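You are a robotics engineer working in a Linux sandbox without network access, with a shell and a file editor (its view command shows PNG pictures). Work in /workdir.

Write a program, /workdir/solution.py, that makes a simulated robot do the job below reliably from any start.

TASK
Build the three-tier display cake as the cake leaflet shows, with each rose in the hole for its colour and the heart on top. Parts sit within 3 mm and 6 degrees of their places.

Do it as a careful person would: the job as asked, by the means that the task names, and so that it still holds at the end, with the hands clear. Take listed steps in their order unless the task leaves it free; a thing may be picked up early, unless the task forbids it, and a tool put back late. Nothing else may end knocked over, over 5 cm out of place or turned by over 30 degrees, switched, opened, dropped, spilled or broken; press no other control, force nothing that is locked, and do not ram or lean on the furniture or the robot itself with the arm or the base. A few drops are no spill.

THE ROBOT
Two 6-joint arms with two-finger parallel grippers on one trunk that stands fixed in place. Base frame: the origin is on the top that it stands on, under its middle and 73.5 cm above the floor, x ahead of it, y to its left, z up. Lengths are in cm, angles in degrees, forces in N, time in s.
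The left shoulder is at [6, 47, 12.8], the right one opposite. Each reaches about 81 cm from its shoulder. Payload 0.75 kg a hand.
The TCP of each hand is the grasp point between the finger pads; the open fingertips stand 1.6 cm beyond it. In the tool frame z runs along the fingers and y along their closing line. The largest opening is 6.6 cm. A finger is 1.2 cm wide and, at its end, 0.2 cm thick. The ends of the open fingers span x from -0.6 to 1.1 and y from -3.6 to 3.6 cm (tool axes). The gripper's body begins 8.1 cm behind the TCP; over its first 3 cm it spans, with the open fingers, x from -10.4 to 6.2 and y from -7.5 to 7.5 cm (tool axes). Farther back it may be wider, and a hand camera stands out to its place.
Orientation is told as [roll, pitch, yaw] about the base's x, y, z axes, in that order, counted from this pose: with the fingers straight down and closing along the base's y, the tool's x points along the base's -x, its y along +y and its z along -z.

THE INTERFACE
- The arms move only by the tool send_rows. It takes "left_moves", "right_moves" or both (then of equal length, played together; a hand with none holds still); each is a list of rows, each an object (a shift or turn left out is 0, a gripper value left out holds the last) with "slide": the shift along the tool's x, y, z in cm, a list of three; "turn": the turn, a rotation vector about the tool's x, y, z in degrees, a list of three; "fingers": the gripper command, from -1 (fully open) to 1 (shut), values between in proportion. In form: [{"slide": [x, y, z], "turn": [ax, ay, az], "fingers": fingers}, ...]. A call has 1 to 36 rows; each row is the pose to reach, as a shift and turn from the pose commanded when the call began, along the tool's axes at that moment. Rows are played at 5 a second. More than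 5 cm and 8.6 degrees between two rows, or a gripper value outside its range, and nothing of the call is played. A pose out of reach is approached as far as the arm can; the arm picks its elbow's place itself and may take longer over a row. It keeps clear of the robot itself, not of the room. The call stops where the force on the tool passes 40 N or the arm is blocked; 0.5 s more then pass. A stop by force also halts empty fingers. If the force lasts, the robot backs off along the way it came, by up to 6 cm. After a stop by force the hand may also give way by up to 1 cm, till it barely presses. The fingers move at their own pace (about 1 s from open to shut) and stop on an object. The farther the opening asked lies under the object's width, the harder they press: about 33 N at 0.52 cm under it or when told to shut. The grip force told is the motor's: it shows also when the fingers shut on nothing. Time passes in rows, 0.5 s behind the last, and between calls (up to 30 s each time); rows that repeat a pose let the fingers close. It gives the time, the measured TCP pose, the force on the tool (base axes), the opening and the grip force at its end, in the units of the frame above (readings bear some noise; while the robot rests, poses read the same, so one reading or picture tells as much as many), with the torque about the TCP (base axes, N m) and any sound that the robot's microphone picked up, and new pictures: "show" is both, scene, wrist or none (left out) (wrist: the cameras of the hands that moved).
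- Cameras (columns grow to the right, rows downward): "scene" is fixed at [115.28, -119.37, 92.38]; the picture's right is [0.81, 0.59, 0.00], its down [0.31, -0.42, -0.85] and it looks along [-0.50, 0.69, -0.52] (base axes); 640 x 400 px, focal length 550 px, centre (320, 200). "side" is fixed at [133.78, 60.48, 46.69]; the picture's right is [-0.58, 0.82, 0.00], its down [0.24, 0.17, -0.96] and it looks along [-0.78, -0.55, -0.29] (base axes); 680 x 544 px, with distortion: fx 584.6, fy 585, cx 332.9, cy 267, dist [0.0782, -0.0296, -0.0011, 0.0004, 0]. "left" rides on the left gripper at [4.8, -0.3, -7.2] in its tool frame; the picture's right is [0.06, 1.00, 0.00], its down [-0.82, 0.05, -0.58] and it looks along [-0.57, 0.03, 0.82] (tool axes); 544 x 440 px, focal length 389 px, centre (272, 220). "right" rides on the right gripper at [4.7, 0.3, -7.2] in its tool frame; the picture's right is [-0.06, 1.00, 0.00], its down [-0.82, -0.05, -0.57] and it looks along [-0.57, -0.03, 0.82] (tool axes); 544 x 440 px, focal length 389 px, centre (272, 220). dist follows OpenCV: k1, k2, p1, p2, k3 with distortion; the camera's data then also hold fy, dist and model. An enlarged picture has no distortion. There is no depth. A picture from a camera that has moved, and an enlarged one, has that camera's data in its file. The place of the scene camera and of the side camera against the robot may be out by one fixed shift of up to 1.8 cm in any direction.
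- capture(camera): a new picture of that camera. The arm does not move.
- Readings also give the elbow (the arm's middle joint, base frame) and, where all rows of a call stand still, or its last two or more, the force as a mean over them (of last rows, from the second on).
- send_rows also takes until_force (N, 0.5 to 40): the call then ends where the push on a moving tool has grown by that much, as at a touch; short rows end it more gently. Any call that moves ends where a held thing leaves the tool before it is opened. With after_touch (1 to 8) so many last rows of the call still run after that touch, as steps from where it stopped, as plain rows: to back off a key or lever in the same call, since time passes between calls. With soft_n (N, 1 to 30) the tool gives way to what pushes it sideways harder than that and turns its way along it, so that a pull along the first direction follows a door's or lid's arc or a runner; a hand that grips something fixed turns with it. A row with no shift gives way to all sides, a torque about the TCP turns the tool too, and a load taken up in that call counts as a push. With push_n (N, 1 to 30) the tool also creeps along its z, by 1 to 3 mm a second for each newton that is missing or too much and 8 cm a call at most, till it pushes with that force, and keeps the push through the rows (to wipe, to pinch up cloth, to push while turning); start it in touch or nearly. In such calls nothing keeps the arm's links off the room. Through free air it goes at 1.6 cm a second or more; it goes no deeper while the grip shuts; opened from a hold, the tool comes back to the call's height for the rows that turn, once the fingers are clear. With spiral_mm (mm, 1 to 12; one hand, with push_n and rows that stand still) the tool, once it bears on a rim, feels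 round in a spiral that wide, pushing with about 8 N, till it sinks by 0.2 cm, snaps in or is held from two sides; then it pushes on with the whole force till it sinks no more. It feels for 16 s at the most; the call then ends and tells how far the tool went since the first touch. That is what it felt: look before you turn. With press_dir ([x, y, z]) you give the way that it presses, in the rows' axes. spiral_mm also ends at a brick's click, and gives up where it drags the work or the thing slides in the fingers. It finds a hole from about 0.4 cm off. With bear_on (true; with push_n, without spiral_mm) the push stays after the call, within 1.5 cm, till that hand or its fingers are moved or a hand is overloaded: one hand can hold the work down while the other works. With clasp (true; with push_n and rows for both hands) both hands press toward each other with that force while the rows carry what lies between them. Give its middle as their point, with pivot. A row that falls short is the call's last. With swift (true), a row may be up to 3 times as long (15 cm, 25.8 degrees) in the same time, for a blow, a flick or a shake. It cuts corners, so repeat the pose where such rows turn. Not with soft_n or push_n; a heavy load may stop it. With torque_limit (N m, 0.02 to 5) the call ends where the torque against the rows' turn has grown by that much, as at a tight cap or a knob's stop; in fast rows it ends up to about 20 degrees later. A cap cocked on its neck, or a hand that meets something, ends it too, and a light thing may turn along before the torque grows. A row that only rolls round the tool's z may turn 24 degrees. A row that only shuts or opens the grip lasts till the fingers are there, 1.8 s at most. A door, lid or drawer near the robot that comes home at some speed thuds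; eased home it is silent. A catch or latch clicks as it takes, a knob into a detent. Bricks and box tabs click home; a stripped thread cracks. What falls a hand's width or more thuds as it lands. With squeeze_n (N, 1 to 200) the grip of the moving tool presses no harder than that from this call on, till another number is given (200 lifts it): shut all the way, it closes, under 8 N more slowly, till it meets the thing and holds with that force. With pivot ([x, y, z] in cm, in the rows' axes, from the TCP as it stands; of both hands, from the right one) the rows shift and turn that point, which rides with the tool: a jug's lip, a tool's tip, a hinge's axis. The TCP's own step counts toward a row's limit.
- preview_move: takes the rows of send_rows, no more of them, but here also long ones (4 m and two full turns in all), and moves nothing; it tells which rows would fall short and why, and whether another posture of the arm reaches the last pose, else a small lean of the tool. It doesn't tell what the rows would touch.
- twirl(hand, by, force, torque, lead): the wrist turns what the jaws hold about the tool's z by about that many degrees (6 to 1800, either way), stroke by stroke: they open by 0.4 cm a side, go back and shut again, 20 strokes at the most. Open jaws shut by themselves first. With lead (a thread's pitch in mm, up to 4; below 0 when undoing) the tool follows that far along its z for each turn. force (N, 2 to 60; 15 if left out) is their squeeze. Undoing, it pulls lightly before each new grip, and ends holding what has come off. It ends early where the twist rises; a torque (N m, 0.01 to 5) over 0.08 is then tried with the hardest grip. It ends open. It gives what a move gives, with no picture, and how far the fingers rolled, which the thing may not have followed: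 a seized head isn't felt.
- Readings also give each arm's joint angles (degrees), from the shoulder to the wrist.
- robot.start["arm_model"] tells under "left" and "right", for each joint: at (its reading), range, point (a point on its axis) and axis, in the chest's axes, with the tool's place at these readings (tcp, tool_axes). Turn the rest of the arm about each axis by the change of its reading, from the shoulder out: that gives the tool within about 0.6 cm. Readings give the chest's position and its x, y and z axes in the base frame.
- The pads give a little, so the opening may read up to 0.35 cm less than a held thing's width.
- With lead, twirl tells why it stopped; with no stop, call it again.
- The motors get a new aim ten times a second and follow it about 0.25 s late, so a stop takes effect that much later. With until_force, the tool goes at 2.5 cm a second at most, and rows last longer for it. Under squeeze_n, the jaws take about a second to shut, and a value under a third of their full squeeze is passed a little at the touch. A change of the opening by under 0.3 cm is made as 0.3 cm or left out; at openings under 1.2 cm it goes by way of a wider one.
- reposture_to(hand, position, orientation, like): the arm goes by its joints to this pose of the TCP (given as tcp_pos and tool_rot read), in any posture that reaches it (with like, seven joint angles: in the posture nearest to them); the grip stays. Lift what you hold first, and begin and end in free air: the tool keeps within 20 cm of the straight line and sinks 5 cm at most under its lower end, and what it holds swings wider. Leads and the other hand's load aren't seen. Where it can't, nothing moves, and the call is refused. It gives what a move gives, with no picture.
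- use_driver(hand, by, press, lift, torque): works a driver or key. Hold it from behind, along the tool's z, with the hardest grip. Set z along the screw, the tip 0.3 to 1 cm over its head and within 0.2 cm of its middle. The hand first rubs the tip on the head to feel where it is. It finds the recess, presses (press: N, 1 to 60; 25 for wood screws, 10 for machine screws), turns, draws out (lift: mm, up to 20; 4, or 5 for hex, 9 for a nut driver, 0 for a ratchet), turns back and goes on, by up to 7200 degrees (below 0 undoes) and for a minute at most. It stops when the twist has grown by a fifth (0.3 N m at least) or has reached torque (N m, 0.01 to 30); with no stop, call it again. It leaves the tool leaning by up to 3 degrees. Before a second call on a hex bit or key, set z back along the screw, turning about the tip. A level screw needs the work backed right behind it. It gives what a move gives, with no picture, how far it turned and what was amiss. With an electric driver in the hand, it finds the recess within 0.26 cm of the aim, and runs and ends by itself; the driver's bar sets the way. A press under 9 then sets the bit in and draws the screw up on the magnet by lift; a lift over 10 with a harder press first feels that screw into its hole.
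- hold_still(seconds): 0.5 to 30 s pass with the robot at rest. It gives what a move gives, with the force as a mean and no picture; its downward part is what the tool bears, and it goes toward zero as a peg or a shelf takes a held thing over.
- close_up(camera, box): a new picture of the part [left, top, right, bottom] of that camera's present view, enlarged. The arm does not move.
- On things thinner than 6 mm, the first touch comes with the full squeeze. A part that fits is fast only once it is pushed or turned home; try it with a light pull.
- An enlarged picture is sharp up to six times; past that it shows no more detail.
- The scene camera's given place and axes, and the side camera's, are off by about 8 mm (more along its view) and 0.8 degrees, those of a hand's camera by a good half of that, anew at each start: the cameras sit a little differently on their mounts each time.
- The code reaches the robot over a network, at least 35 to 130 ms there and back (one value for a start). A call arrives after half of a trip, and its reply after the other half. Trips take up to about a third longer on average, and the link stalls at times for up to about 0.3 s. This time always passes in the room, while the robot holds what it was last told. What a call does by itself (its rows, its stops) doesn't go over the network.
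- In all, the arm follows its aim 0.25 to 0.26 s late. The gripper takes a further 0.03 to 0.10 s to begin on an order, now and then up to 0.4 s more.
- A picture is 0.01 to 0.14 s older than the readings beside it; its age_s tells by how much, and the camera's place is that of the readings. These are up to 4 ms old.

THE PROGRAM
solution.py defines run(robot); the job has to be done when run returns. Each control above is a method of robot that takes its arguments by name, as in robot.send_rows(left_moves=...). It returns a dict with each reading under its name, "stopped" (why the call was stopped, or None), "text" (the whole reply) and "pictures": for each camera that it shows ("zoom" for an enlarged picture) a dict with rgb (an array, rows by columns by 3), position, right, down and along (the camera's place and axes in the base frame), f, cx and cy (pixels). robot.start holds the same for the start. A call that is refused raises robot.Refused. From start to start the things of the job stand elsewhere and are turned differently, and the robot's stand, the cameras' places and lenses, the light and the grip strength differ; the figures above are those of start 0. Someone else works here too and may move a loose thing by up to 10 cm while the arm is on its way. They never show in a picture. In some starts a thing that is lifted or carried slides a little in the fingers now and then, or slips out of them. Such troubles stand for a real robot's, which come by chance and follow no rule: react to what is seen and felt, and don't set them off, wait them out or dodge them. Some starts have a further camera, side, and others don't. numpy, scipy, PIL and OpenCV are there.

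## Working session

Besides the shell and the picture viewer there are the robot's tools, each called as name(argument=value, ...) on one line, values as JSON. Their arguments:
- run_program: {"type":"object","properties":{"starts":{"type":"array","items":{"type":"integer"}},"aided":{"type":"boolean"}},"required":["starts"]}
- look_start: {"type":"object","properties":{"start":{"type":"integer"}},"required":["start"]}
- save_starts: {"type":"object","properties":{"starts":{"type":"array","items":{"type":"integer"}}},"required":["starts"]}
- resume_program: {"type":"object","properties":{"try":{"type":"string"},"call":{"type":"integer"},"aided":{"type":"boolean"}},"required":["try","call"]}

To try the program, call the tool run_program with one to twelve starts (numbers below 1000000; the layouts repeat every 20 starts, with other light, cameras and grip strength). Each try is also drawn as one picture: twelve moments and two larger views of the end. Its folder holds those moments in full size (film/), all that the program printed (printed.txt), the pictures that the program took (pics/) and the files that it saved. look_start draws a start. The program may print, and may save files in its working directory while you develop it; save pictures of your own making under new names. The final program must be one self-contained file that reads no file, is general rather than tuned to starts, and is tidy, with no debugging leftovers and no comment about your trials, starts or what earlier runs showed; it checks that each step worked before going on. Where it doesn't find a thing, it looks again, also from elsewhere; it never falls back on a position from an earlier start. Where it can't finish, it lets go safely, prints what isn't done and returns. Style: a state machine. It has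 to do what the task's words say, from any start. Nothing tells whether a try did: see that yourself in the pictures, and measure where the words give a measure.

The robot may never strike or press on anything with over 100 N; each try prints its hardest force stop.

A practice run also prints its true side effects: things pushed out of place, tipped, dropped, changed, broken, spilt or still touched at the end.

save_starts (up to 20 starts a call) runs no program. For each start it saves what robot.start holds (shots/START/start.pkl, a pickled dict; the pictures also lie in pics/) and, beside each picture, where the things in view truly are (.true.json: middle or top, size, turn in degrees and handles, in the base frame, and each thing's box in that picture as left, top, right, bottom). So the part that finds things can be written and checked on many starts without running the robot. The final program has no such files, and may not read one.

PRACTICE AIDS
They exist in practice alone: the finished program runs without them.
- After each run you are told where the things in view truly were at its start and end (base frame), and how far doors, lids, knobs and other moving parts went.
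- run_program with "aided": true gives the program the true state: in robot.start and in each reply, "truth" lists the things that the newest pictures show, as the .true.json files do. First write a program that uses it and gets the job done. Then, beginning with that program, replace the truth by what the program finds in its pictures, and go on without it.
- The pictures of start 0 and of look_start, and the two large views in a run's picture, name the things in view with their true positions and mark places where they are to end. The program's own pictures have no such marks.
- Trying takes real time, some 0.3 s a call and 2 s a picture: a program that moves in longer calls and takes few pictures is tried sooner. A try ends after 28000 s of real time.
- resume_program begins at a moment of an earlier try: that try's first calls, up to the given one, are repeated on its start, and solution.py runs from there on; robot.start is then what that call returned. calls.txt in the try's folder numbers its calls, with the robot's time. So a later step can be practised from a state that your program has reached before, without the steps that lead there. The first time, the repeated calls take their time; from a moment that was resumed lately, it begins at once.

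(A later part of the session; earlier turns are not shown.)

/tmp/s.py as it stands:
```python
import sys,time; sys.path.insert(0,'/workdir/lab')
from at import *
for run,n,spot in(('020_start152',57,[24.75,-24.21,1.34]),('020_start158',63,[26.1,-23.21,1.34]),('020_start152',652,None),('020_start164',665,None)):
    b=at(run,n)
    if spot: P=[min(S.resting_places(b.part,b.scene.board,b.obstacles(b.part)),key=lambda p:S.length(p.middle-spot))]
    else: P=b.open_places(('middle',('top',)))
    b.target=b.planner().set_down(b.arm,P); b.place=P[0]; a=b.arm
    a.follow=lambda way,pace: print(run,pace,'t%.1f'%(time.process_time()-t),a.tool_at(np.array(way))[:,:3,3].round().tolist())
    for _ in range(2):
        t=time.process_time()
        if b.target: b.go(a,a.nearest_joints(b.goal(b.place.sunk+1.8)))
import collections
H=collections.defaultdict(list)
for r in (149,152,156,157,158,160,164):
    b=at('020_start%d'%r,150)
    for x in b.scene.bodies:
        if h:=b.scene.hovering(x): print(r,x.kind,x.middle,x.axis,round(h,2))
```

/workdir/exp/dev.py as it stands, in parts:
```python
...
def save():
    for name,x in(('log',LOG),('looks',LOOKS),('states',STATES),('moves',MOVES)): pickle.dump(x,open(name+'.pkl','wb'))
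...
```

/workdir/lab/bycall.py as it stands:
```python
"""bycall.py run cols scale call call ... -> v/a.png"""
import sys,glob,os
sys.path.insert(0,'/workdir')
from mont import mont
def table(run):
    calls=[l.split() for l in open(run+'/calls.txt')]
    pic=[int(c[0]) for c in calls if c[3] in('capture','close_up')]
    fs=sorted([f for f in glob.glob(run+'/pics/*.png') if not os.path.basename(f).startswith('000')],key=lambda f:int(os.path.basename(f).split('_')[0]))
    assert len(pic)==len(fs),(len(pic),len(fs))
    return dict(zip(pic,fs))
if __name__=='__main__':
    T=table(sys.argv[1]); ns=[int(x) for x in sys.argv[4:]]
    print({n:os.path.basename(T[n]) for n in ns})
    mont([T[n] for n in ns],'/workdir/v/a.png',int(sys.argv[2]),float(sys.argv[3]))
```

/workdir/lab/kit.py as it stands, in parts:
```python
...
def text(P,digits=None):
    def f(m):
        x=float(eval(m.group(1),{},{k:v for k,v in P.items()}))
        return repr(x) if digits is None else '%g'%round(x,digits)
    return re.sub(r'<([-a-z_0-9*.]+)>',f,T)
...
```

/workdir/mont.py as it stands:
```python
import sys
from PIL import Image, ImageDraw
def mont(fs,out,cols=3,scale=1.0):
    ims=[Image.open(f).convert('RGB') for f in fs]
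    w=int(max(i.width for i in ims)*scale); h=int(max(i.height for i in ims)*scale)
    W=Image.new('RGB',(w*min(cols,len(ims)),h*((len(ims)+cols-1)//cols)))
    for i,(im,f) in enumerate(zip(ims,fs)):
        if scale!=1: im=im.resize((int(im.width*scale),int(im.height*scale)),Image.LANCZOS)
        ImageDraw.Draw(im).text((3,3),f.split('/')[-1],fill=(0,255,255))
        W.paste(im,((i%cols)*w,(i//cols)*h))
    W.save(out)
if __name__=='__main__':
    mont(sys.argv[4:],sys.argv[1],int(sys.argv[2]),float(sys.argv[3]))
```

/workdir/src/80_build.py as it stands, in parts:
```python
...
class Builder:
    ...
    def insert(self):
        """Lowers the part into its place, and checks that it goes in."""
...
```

```bash
cd /workdir && cat exp/dev.py; cat lab/replay.py; cat lab/ed.py; cat lab/odd.sh lab/tr.sh
```

```text
# ======================= development hook (not part of the final program)
import pickle, time, traceback, glob, os, sys
np.set_printoptions(precision=2,suppress=True,linewidth=220)
LOG=[]; LOOKS=[]; STATES=[]; DEV=dict(n=0,t=0,truth=None)
class Recorder:
    def __init__(s,robot): s.robot=robot; s.start=robot.start; s.Refused=robot.Refused; s.keep('start',{},robot.start)
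    def keep(s,name,k,r):
        d={a:b for a,b in r.items() if a not in('pictures','text','arm_model')}
        d['pictures']={c:{a:b for a,b in p.items() if a!='rgb'} for c,p in r.get('pictures',{}).items()}
        d.update(call=name,args=k,n=DEV['n'],cpu=time.process_time(),wall=time.time()); LOG.append(d); DEV['t']=r.get('time_s',DEV['t'])
        for p in r.get('pictures',{}).values(): p['n']=DEV['n']
        if r.get('pictures') and r.get('truth'): DEV['truth']=r['truth']
        if r.get('stopped'): print('   STOP',DEV['n'],r['stopped'])
        if 'sound' in r: print('   SOUND',DEV['n'],r['sound'])
    def __getattr__(s,name):
        def f(**k):
            DEV['n']+=1; r=getattr(s.robot,name)(**k); s.keep(name,k,r); return r
        return f
_vinit=View.__init__
def vinit(s,picture,*a,**k): _vinit(s,picture,*a,**k); s.n=picture.get('n')
View.__init__=vinit
TK={'bottom tier':'bottom','middle tier':'middle','top tier':'top','pillar':'pillar','red rose':'red','pink rose':'pink','yellow rose':'yellow'}
def snapshot(scene,views,tag):
    for v in views:
        LOOKS.append(dict(n=v.n,tag=tag,at=v.at,f=v.f,centre=v.centre,cam=v.arm.side if v.arm else 'zoom',fit=getattr(v,'fit',None),riders=v.riders,
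            clouds=[np.column_stack([c.centres,c.radii]) for c in v.obstacles if c.kind=='arm'],fingers=[(b.kind,b.at) for b in v.obstacles if b.kind!='arm'],
            bodies=[(b.kind,b.at,id(b),'seat' if b.seat else 'held' if b.bearer else '') for b in scene.bodies],missing=scene.missing(),truth=DEV['truth']))
_look=Scene.look
def look(s,arms,*a,**k):
    b=DEV['b']; p=b.part; at0=p.at if p else None; off0=p.offset if p else None; h0=[x.calibration.links(x.q)[2] for x in arms]
    V=_look(s,arms,*a,**k); snapshot(s,V,DEV['state']); txt='   look %s'%[v.n for v in V]
    for x,v,h in zip(arms,V,h0): g=gap(h,x.hand.at); txt+=' %s fit %.2f hand %.2f/%.1f'%(x.side[0],v.fit,length(g[:3]),length(g[3:]))
    if p in s.bodies and DEV['state'] not in('survey','verify'):
        ag=agreement([o.seek(3) for o in outlines_of(V,[p],s.bodies)]); g=gap(at0,p.at); txt+=' | part a %.2f d%s %.0f'%(ag,g[:3],length(g[3:]))
        if b.target and b.arm.held: txt+=' | to target %s tilt %.1f'%(p.at[:3,3]-b.target.middle,angle_between(p.axis,b.target.at[:3,2]))+(' yaw %.1f'%gap(b.target.at,p.at)[5] if p.kind in SYMMETRY else '')
        elif DEV['state']=='withdraw' and b.place: txt+=' | to place %s tilt %.1f'%(p.at[:3,3]-b.place.middle,angle_between(p.axis,b.place.at[:3,2]))
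        if b.arm.held and DEV['state']=='lift': g=gap(inverse(b.transfer.tool),p.offset,PAD); txt+=' | in hand %s w %.2f'%(g,b.arm.opening)
    print(txt); return V
Scene.look=look
_refit=Scene.refit
def refit(s,body,views,*a):
    at=body.at; t=time.process_time(); f0=s.fit_of([body],views)[0]; _refit(s,body,views,*a); g=gap(at,body.at,body.middle)
    if length(g)>1e-6:
        print('   REFIT',body.kind,'d %.2f %.0f fit %.2f -> %.2f cpu %.1f'%(length(g[:3]),length(g[3:]),f0,s.fit_of([body],views)[0],time.process_time()-t),[v.n for v in views])
        if DEV['state'] in('approach','withdraw') and LOOKS and LOOKS[-1]['n']==views[-1].n: del LOOKS[-len(views):]; snapshot(s,views,DEV['state'])
Scene.refit=refit
if LIMIT.get('noroses'): LEAFLET_STEPS[:]=[s for s in LEAFLET_STEPS if s[1][0] not in ROSES]
MOVES=[]; _follow=Arm.follow
def follow(a,path,pace=1.,in_touch=False):
    q0=a.q.copy(); _follow(a,path,pace,in_touch); g=gap(a.tool_at(path[-1]),a.hand.at)
    MOVES.append(dict(n=DEV['n'],side=a.side,q0=q0,end=np.array(path[-1]),q=a.q.copy(),aim=a.aim.copy(),extra=a.extra_sag.copy(),held=a.held and a.held.kind,state=DEV['state'],off=g))
    if length(g[:3])>.8: print('   MISSED',DEV['n'],g,'q',a.q,'err',a.q-path[-1],'extra',a.extra_sag)
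Arm.follow=follow
def dump(b):
    r=b.robot.hold_still(seconds=.5)
    STATES.append(dict(n=DEV['n'],key=(r['time_s'],tuple(r['left_tcp_pos']),tuple(r['right_tcp_pos'])),pics={c:dict(p,rgb=np.zeros(p['rgb'].shape[:2]+(1,),bool)[...,:0]) for c,p in b.robot.start['pictures'].items()},
        arms=[dict(values=a.calibration.values,doubt=a.calibration.doubt,sightings=dict(a.calibration.sightings),attrs={k:getattr(a,k) for k in('mount','aim','aim_known','extra_sag','opening_asked')}) for a in b.arms],
        camera=(b.scene.camera.at,b.scene.camera.doubt),bodies=[(x.kind,x.at,x.doubt) for x in b.scene.bodies],foreseen=set(b.foreseen)))
    return DEV['n']
def restore(robot):
    r=robot.start; key=(r['time_s'],tuple(r['left_tcp_pos']),tuple(r['right_tcp_pos'])); best=(1e9,None)
    for f in glob.glob('/workdir/runs/*/states.pkl'):
        for s in pickle.load(open(f,'rb')):
            d=abs(s['key'][0]-key[0])*.01+length(np.subtract(s['key'][1],key[1]))+length(np.subtract(s['key'][2],key[2]))
            if d<best[0]: best=d,s,f
    s=best[1]; print('resumed from',best[2],s['n'],round(best[0],2)); robot.start=dict(r,pictures=s['pics']); b=Builder(robot); DEV['n']=0
    for a,d in zip(b.arms,s['arms']):
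        a.calibration.take(d['values']); a.calibration.doubt=d['doubt']; a.calibration.sightings=d['sightings']; a.__dict__.update(d['attrs']); a.note(r)
    b.scene.camera.at,b.scene.camera.doubt=s['camera']; b.scene.bodies=[Body(*x) for x in s['bodies']]; b.scene.board=b.scene.bodies[0]; b.foreseen=s['foreseen']
    return b
def save():
    for name,x in(('log',LOG),('looks',LOOKS),('states',STATES),('moves',MOVES)): pickle.dump(x,open(name+'.pkl','wb'))
class Enough(BaseException): pass
def wrap_state(name):
    f=getattr(Builder,name)
    @functools.wraps(f)
    def g(b):
        DEV['state']=name; extra=''
        if time.time()-LOG[0]['wall']>LIMIT['wall']: print('WALL LIMIT'); raise Enough
        if name=='choose' and not any(a.held for a in b.arms) and not b.scene.lost_at:
            extra=' RESUME %d'%dump(b)
            if sum(bool(x.seat) for x in b.scene.bodies)>=LIMIT['seated'] or b.visits['approach']>=LIMIT['transfers']: raise Enough
        if name=='approach':
            T=b.part.at@b.transfer.tool; extra=' %s %s axis %s tool z %s y %s -> %s safety %.2f w %.1f'%(b.part.kind,b.part.middle,b.part.axis,T[:3,2],T[:3,1],b.place.middle,b.transfer.safety,b.transfer.width)
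        print('[%d t%d cpu%d] %s%s'%(DEV['n'],DEV['t'],time.process_time(),name,extra),flush=True); return f(b)
    setattr(Builder,name,g)
for name,f in list(Builder.__dict__.items()):
    if name in STATE_NAMES: wrap_state(name)
def run(robot):
    robot=Recorder(robot); out=sys.stdout; sys.stdout=open('trace.txt','w',buffering=1)
    try:
        if robot.start['time_s']>1: b=DEV['b']=restore(robot); b.run(b.choose)
        else: b=DEV['b']=Builder(robot); b.run(b.prepare)
    except Enough:
        if 'after' in globals():
            try: after(b)
            except BaseException: traceback.print_exc(file=sys.stdout)
    except Exception: traceback.print_exc(file=sys.stdout); traceback.print_exc(file=out)
    save(); sys.stdout.close(); sys.stdout=out
    import resource
    print('seated',sum(bool(x.seat) for x in b.scene.bodies),'visits',{k:b.visits[k] for k in('survey','approach','recover')},'calls',DEV['n'],'cpu',round(time.process_time()),'MB',resource.getrusage(0).ru_maxrss//1024)
"""replays prepare + first survey of runs with the present code: replay.py run ..."""
from l2 import *
import time,io,contextlib
class Replay:
    Refused=KeyError
    def __init__(s,run):
        s.run=run; s.L=pickle.load(open(run+'/log.pkl','rb')); s.F=files(run); s.pics=[d for d in s.L if d['n']>0 and d['pictures']]; s.i=0
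        s.start=dict(s.L[0],pictures={c:dict(p,rgb=np.zeros((400,640,3) if c=='scene' else (440,544,3),np.uint8)) for c,p in s.L[0]['pictures'].items()})
    def peek(s): return s.pics[s.i]
    def capture(s,**k):
        d=s.pics[s.i]; s.i+=1; (c,p),=d['pictures'].items(); return dict(d,pictures={c:dict(p,rgb=cv2.imread(s.F[d['n']])[...,::-1].copy())})
    close_up=capture
def prepared(run):
    R=Replay(run); b=S.Builder(R)
    def note():
        for a in b.arms: a.note([d for d in R.L if d['n']<=R.peek()['n'] and 'left_tcp_pos' in d][-1])
    for arm in b.arms:
        V=[]
        for _ in range(3): note(); V.append((S.View(arm.picture()),[S.Body(k,at) for k,at in arm.fingers()]))
        arm.mount=S.fit_mount(arm.mount,V[::-1])
    note(); b.scene.find_board(); return R,b,note
def survey(run):
    R,b,note=prepared(run); sc=b.scene; K=pickle.load(open(run+'/looks.pkl','rb')); last=next(k['n'] for k in K+[dict(n=1e9,tag='')] if k['tag']!='survey' or any(x[0]=='pillar' for x in k['bodies'])); V=[]
    for p in S.WHOLE_TABLE: note(); V+=sc.look([],p,17)
    sc.search(V,('bottom','middle'))
    while R.i<len(R.pics) and R.peek()['n']<last:
        note(); n=R.peek()['n']; v,=sc.look([b.arms['right' in R.peek()['pictures']]]); v.n=n; V+=[v]*int(v.fit>.25)
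    sc.hints=sc.search(V,S.KIT); return R,b,V
def judge(R,b):
    T=[d['truth'] for d in R.L[:25] if d.get('truth')]; T=max(T,key=len); sc=b.scene; bot=sc.of_kind('bottom')[0]; G=centre(bot)-T[0]['centre']; G[2]=0; out=[]; errs=[]
    for kind in MID:
        ts=[t for t in T if KIND[t['name']]==kind]; bs=sc.of_kind(kind)
        for t in ts:
            d=[S.length(centre(x)-G-t['centre']) for x in bs]
            if not d or min(d)>1.5: out.append('MISS %s %s tilt %s'%(kind,t['centre'],t['tilt'])); continue
            x=bs[np.argmin(d)]; dt=abs(S.angle_between(x.axis,S.UP)-t['tilt']); errs.append(min(d))
            if min(d)>.4 or dt>12: out.append('%s off %.1f tilt %.0f/%s'%(kind,min(d),S.angle_between(x.axis,S.UP),t['tilt']))
    return 'err %.2f'%np.median(errs),sc.missing(),out,[h.round() for h in sc.hints]
if __name__=='__main__':
    for r in sys.argv[1:]:
        for run in sorted(glob.glob('/workdir/runs/%s*'%r)):
            t=time.process_time(); R,b,V=survey(run); print(run[-12:],*judge(R,b),'t%d'%(time.process_time()-t),flush=True)
import os
def P(f): return f if os.path.exists(f) else '/workdir/src/%s.py'%f
def sub(f,*pairs):
    f=P(f); s=open(f).read()
    for a,b in zip(pairs[::2],pairs[1::2]):
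        assert s.count(a)==1,(f,a,s.count(a)); s=s.replace(a,b)
    open(f,'w').write(s)
def between(f,a,b,new):
    f=P(f); s=open(f).read(); i=s.index(a); j=s.index(b,i) if b else len(s); open(f,'w').write(s[:i]+new+s[j:])
#!/bin/bash
# odd.sh prefix : unusual events of dev runs
for r in /workdir/runs/$1*; do echo "== ${r##*/}: $(grep -E "STOP|In state|anew|stopped at|not sit|doesn|SOUND|has moved|Traceback|Not found: [^n]|Not in place|built" $r/trace.txt | sed -E 's/; the commanded.*//; s/stopped in row [0-9]+ //; s/  */ /g; s/The //; s/has to be found anew/lost/' | grep -v "^In state.*left the tool" | cut -c1-80 | uniq -c | sed -E 's/^ *1 //; s/^ *//' | tr '\n' '|' | cut -c1-${2:-700})"; done
#!/bin/bash
# condensed trace
grep -v "^   look" /workdir/runs/$1*/trace.txt | grep -v "\] \(take\|lift\|align\|insert\|release\|withdraw\|choose\|carry\|watch\|prepare\)" | grep -v "takes a .* to the cake" | sed 's/ cpu[0-9]*//; s/ tool z.*->/ ->/; s/  */ /g' | awk '/sits in its place/{printf " OK"; next}{printf "\n%s",$0}END{print ""}' | grep -v "approach.* OK$" | grep -v "^Not found: nothing" | cut -c1-${2:-170}
```

```bash
cd /workdir && head -3 runs/035_start381/calls.txt | cut -c1-300; awk '$2>690 && $2<850 {printf "%s:%d:%s%s ", $1,$2,substr($4,1,3),($4=="capture"?substr($5,8,3):"")}' runs/035_start381/calls.txt; cat src/20_kit.py | head -70
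```

```text
1 1.6 s reposture_to
2 4.4 s send_rows
3 4.5 s capture
489:691:sen 490:691:cap 491:692:clo 492:699:sen 493:700:sen 494:704:sen 495:704:cap 496:704:clo 497:707:sen 498:707:cap 499:707:clo 500:709:sen 501:710:sen 502:711:sen 503:712:sen 504:713:sen 505:717:sen 506:719:sen 507:720:sen 508:721:sen 509:721:cap 510:721:clo 511:726:sen 512:726:cap 513:726:clo 514:728:sen 515:730:sen 516:731:sen 517:732:sen 518:733:sen 519:734:sen 520:735:sen 521:737:sen 522:738:sen 523:739:sen 524:739:cap 525:739:clo 526:741:sen 527:742:sen 528:742:cap 529:743:clo 530:745:sen 531:746:sen 532:747:sen 533:747:cap 534:747:clo 535:750:sen 536:752:sen 537:752:cap 538:752:clo 539:754:sen 540:755:sen 541:756:sen 542:757:sen 543:758:sen 544:760:sen 545:761:sen 546:762:sen 547:763:sen 548:764:sen 549:764:cap 550:764:clo 551:767:sen 552:768:sen 553:769:sen 554:769:cap 555:769:clo 556:774:sen 557:775:sen 558:779:sen 559:779:cap 560:779:cap 561:779:clo 562:784:sen 563:789:sen 564:791:sen 565:791:cap 566:791:clo 567:793:sen 568:794:sen 569:795:sen 570:797:sen 571:797:cap 572:797:clo 573:799:sen 574:799:cap 575:799:clo 576:803:sen 577:805:sen 578:805:cap 579:805:clo 580:811:sen 581:815:sen 582:815:cap 583:815:clo 584:818:sen 585:818:cap 586:818:clo 587:820:sen 588:822:sen 589:825:sen 590:825:cap 591:825:clo 592:834:sen 593:834:cap 594:835:clo 595:843:sen 596:843:cap 597:843:clo 
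# ---------------------------------------------------------------------------------------------- the kit
# Every part has its origin at its lowest point as it stands in the cake, and its z axis upward.

BOARD_TOP = 1.2
RACKS = [  # x, y, half width, half length, top, radius of the bores, their offsets along y
    (-6.5, -27.5, 1.5, 7.8, 3.2, 0.61, (-6, 0, 6)),
    (-0.5, -27.5, 1.5, 7.8, 3.2, 0.61, (-6, 0, 6)),
    (6, -27.5, 1.2, 7.8, 3, 0.37, (-6, 0, 6)),
    (12.5, -27.5, 1.2, 7.8, 3, 0.37, (-6, 0, 6)),
    (7.5, 27.5, 1.2, 7.8, 3, 0.37, (-6, 0, 6)),
    (14, 27.5, 1.4, 1.4, 3.2, 0.37, (0,))]
MAT_X, MAT_Y = (-9.94, 20.72), (-37.2, 37.2)
TIER_TOP = {"bottom": 5.8, "middle": 5.1, "top": 4.5}
KNOB_TOP = {"middle": 7.3, "top": 6.7}
HOLES = {  # the holes in a tier for each kind of part
    "bottom": {"pillar": three(4.6, 180), "red": three(7.6, 180), "pink": three(7.6, 0)},
    "middle": {"pillar": three(2.9, 180), "yellow": three(4.4, 0)},
    "top": {}}
RINGS = {"pillar": (0.8, SOCKET), "red": (0.78, RED_RING), "pink": (0.78, PINK_RING), "yellow": (0.78, YELLOW_RING)}


def board_shape():
    rim = np.array([-0.7, 0.7])
    blocks = [(box(MAT_X + rim, MAT_Y + rim, (0, BOARD_TOP - 0.01)), OTHER),
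              (box(MAT_X, MAT_Y, (BOARD_TOP - 0.01, BOARD_TOP)), MAT)]
    bores = []
    for x, y, wide, long, top, radius, offsets in RACKS:
        blocks.append((box((x - wide, x + wide), (y - long, y + long), (BOARD_TOP, top)), RACK))
        bores += [disc(x, y + offset, top, radius, BORE) for offset in offsets]
    return Shape(bores, blocks)


def leaflet_shape():
    sheet = [(x + d, y, z) for x, z in ((0, 0), (-13.54, 27.01)) for d in (0, -0.3) for y in (-21, 21)]
    return Shape(blocks=[(sheet, LEAFLET), (box((-19.16, 0), (-21, 21), (0, 0.1)), LEAFLET)])


def tier_shape(name, icing, plate, plate_top, ribbon_top, below=None):
    top, under = TIER_TOP[name], 0.8 if below else 0
    profiles = [(0, 0, [
        (under, 0, PLATE), (under, plate - (0.25 if below else 0), PLATE), (plate_top - 0.1, plate, PLATE),
        (plate_top, plate, PLATE), (plate_top, icing + 0.28, TRIM), (plate_top + 0.3, icing + 0.28, TRIM),
        (plate_top + 0.45, icing + 0.02, TRIM), (ribbon_top, icing + 0.02, ICING), (top - 0.34, icing, ICING),
        (top - 0.1, icing - 0.1, ICING), (top, icing - 0.34, ICING), (top, 0, None)])]
    drums = [(0, 0, under, plate_top + 0.3, plate), (0, 0, plate_top, top, icing)]
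    for kind, holes in HOLES[name].items():
        profiles += [disc(x, y, top, *RINGS[kind]) for x, y, _ in holes]
    if below:
        knob = KNOB_TOP[name]
        profiles += [(0, 0, [(top, 0.87, KNOB), (knob, 0.87, KNOB), (knob, 0, None)]), disc(0, 0, knob, 0.32, BORE)]
        profiles += [(x, y, [(0, 0, FOOT), (0, 0.88, FOOT), (under, 0.95, None)]) for x, y, _ in HOLES[below]["pillar"]]
        drums += [(0, 0, top, knob, 0.87)] + [(x, y, 0, under, 0.95) for x, y, _ in HOLES[below]["pillar"]]
    return Shape(profiles, drums=drums)


def pillar_shape():
    return Shape([(0, 0, [
        (0, 0, SPIGOT), (0, 0.42, SPIGOT), (0.32, 0.56, SPIGOT), (1.8, 0.56, PILLAR), (1.8, 0.99, PILLAR),
        (2.06, 0.99, PILLAR), (2.43, 0.76, PILLAR), (5.26, 0.7, PILLAR), (5.47, 0.99, PILLAR), (5.8, 0.99, PILLAR),
        (5.8, 0.56, CAP), (6.11, 0.56, CAP), (6.5, 0.31, CAP), (6.5, 0, None)])],
        drums=[(0, 0, 0, 6.5, 0.55), (0, 0, 1.8, 5.75, 0.97)])


def rose_shape(colour):
    return Shape([(0, 0, [
        (0, 0, STEM), (0, 0.06, STEM), (0.46, 0.28, STEM), (1.67, 0.28, STEM), (1.67, 0.63, STEM),
        (1.96, 1.04, colour), (2.35, 1.25, colour), (3.05, 1.34, colour), (3.43, 0.95, colour), (3.69, 0.4, colour),
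        (3.69, 0, None)])], drums=[(0, 0, 0, 1.7, 0.3), (0, 0, 1.65, 3.7, 0.75), (0, 0, 2.0, 3.35, 1.3)])
```

```bash
cd /workdir && python3 lab/bycall.py runs/035_start381 4 0.7 509 510 512 513 524 525 528 529 533 534 549 550 554 555 560 561
```

```text
{509: '555_left.png', 510: '556_zoom.png', 512: '558_left.png', 513: '559_zoom.png', 524: '570_left.png', 525: '571_zoom.png', 528: '574_left.png', 529: '575_zoom.png', 533: '579_left.png', 534: '580_zoom.png', 549: '596_left.png', 550: '597_zoom.png', 554: '601_left.png', 555: '602_zoom.png', 560: '607_right.png', 561: '608_zoom.png'}
```

View /workdir/v/a.png

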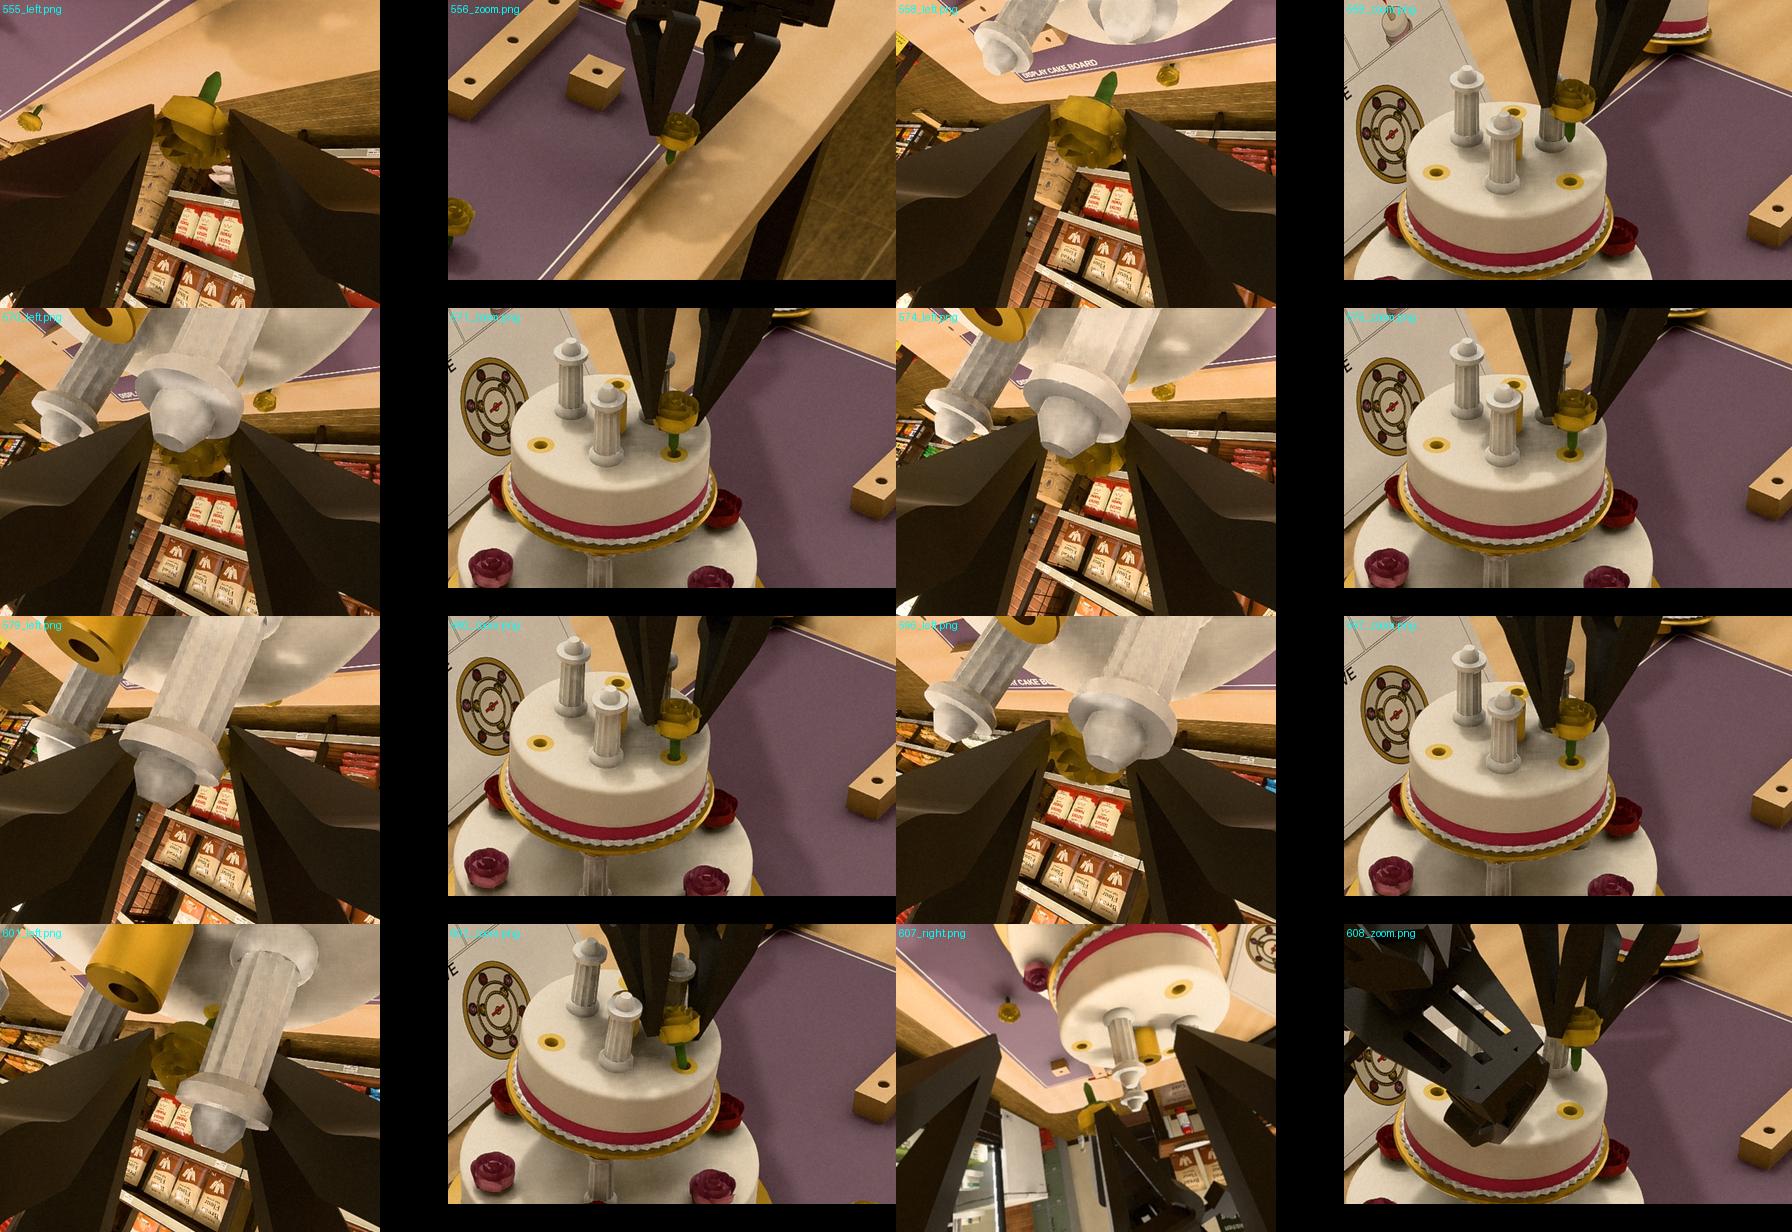

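```bash
cd /workdir && cat > lab/strip.py <<'E'
"""strip.py run t0 t1 [kind] [cols] [scale]: all pictures of a kind between two times"""
import sys; sys.path.insert(0,'/workdir/lab')
from bycall import *
from PIL import Image,ImageDraw
run='/workdir/runs/'+sys.argv[1]; T=table(run); tm={int(l.split()[0]):float(l.split()[1]) for l in open(run+'/calls.txt')}
kind=sys.argv[4] if len(sys.argv)>4 else 'zoom'; cols=int(sys.argv[5]) if len(sys.argv)>5 else 8; W=int(sys.argv[6]) if len(sys.argv)>6 else 200
ns=[n for n in T if float(sys.argv[2])<=tm[n]<=float(sys.argv[3]) and (kind=='all' or kind in T[n])]
H=int(W*(.625 if kind=='zoom' else .81)); im=Image.new('RGB',(W*cols,H*((len(ns)+cols-1)//cols)))
for i,n in enumerate(ns):
    p=Image.open(T[n]).convert('RGB'); p=p.resize((W,int(W*p.size[1]/p.size[0])),Image.LANCZOS); im.paste(p,(W*(i%cols),H*(i//cols))); ImageDraw.Draw(im).text((W*(i%cols)+2,H*(i//cols)+1),'%d %ds'%(n,tm[n]),fill=(0,255,255))
im.save('/workdir/v/a.png'); print(len(ns),im.size)
E
python3 lab/strip.py 035_start380 780 1120 zoom 9 190
```

```text
47 (1710, 708)
```

View /workdir/v/a.png

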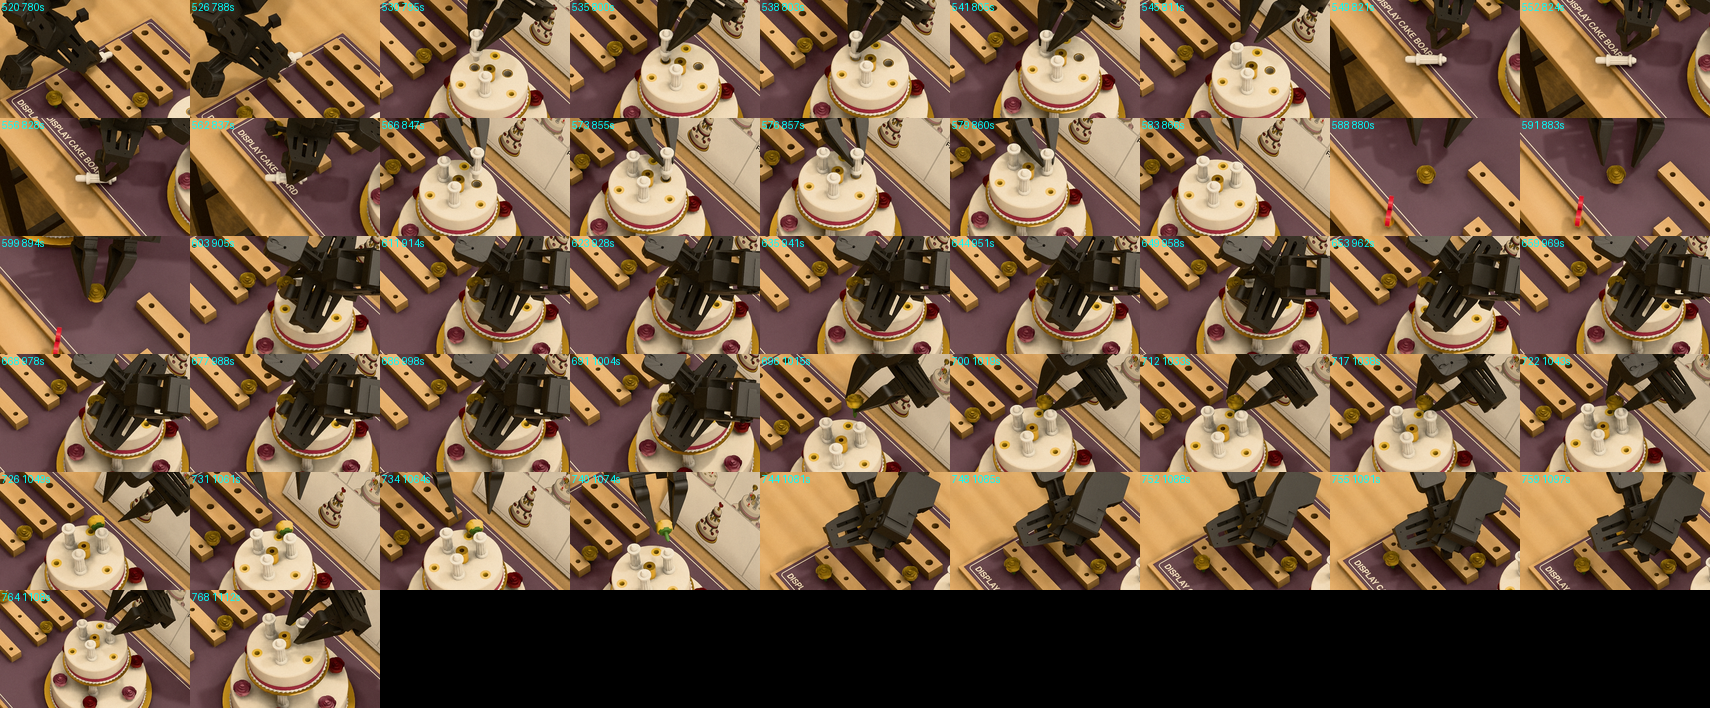

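```bash
cd /workdir && python3 lab/strip.py 035_start380 893 1050 left 6 290
```

```text
19 (1740, 936)
```

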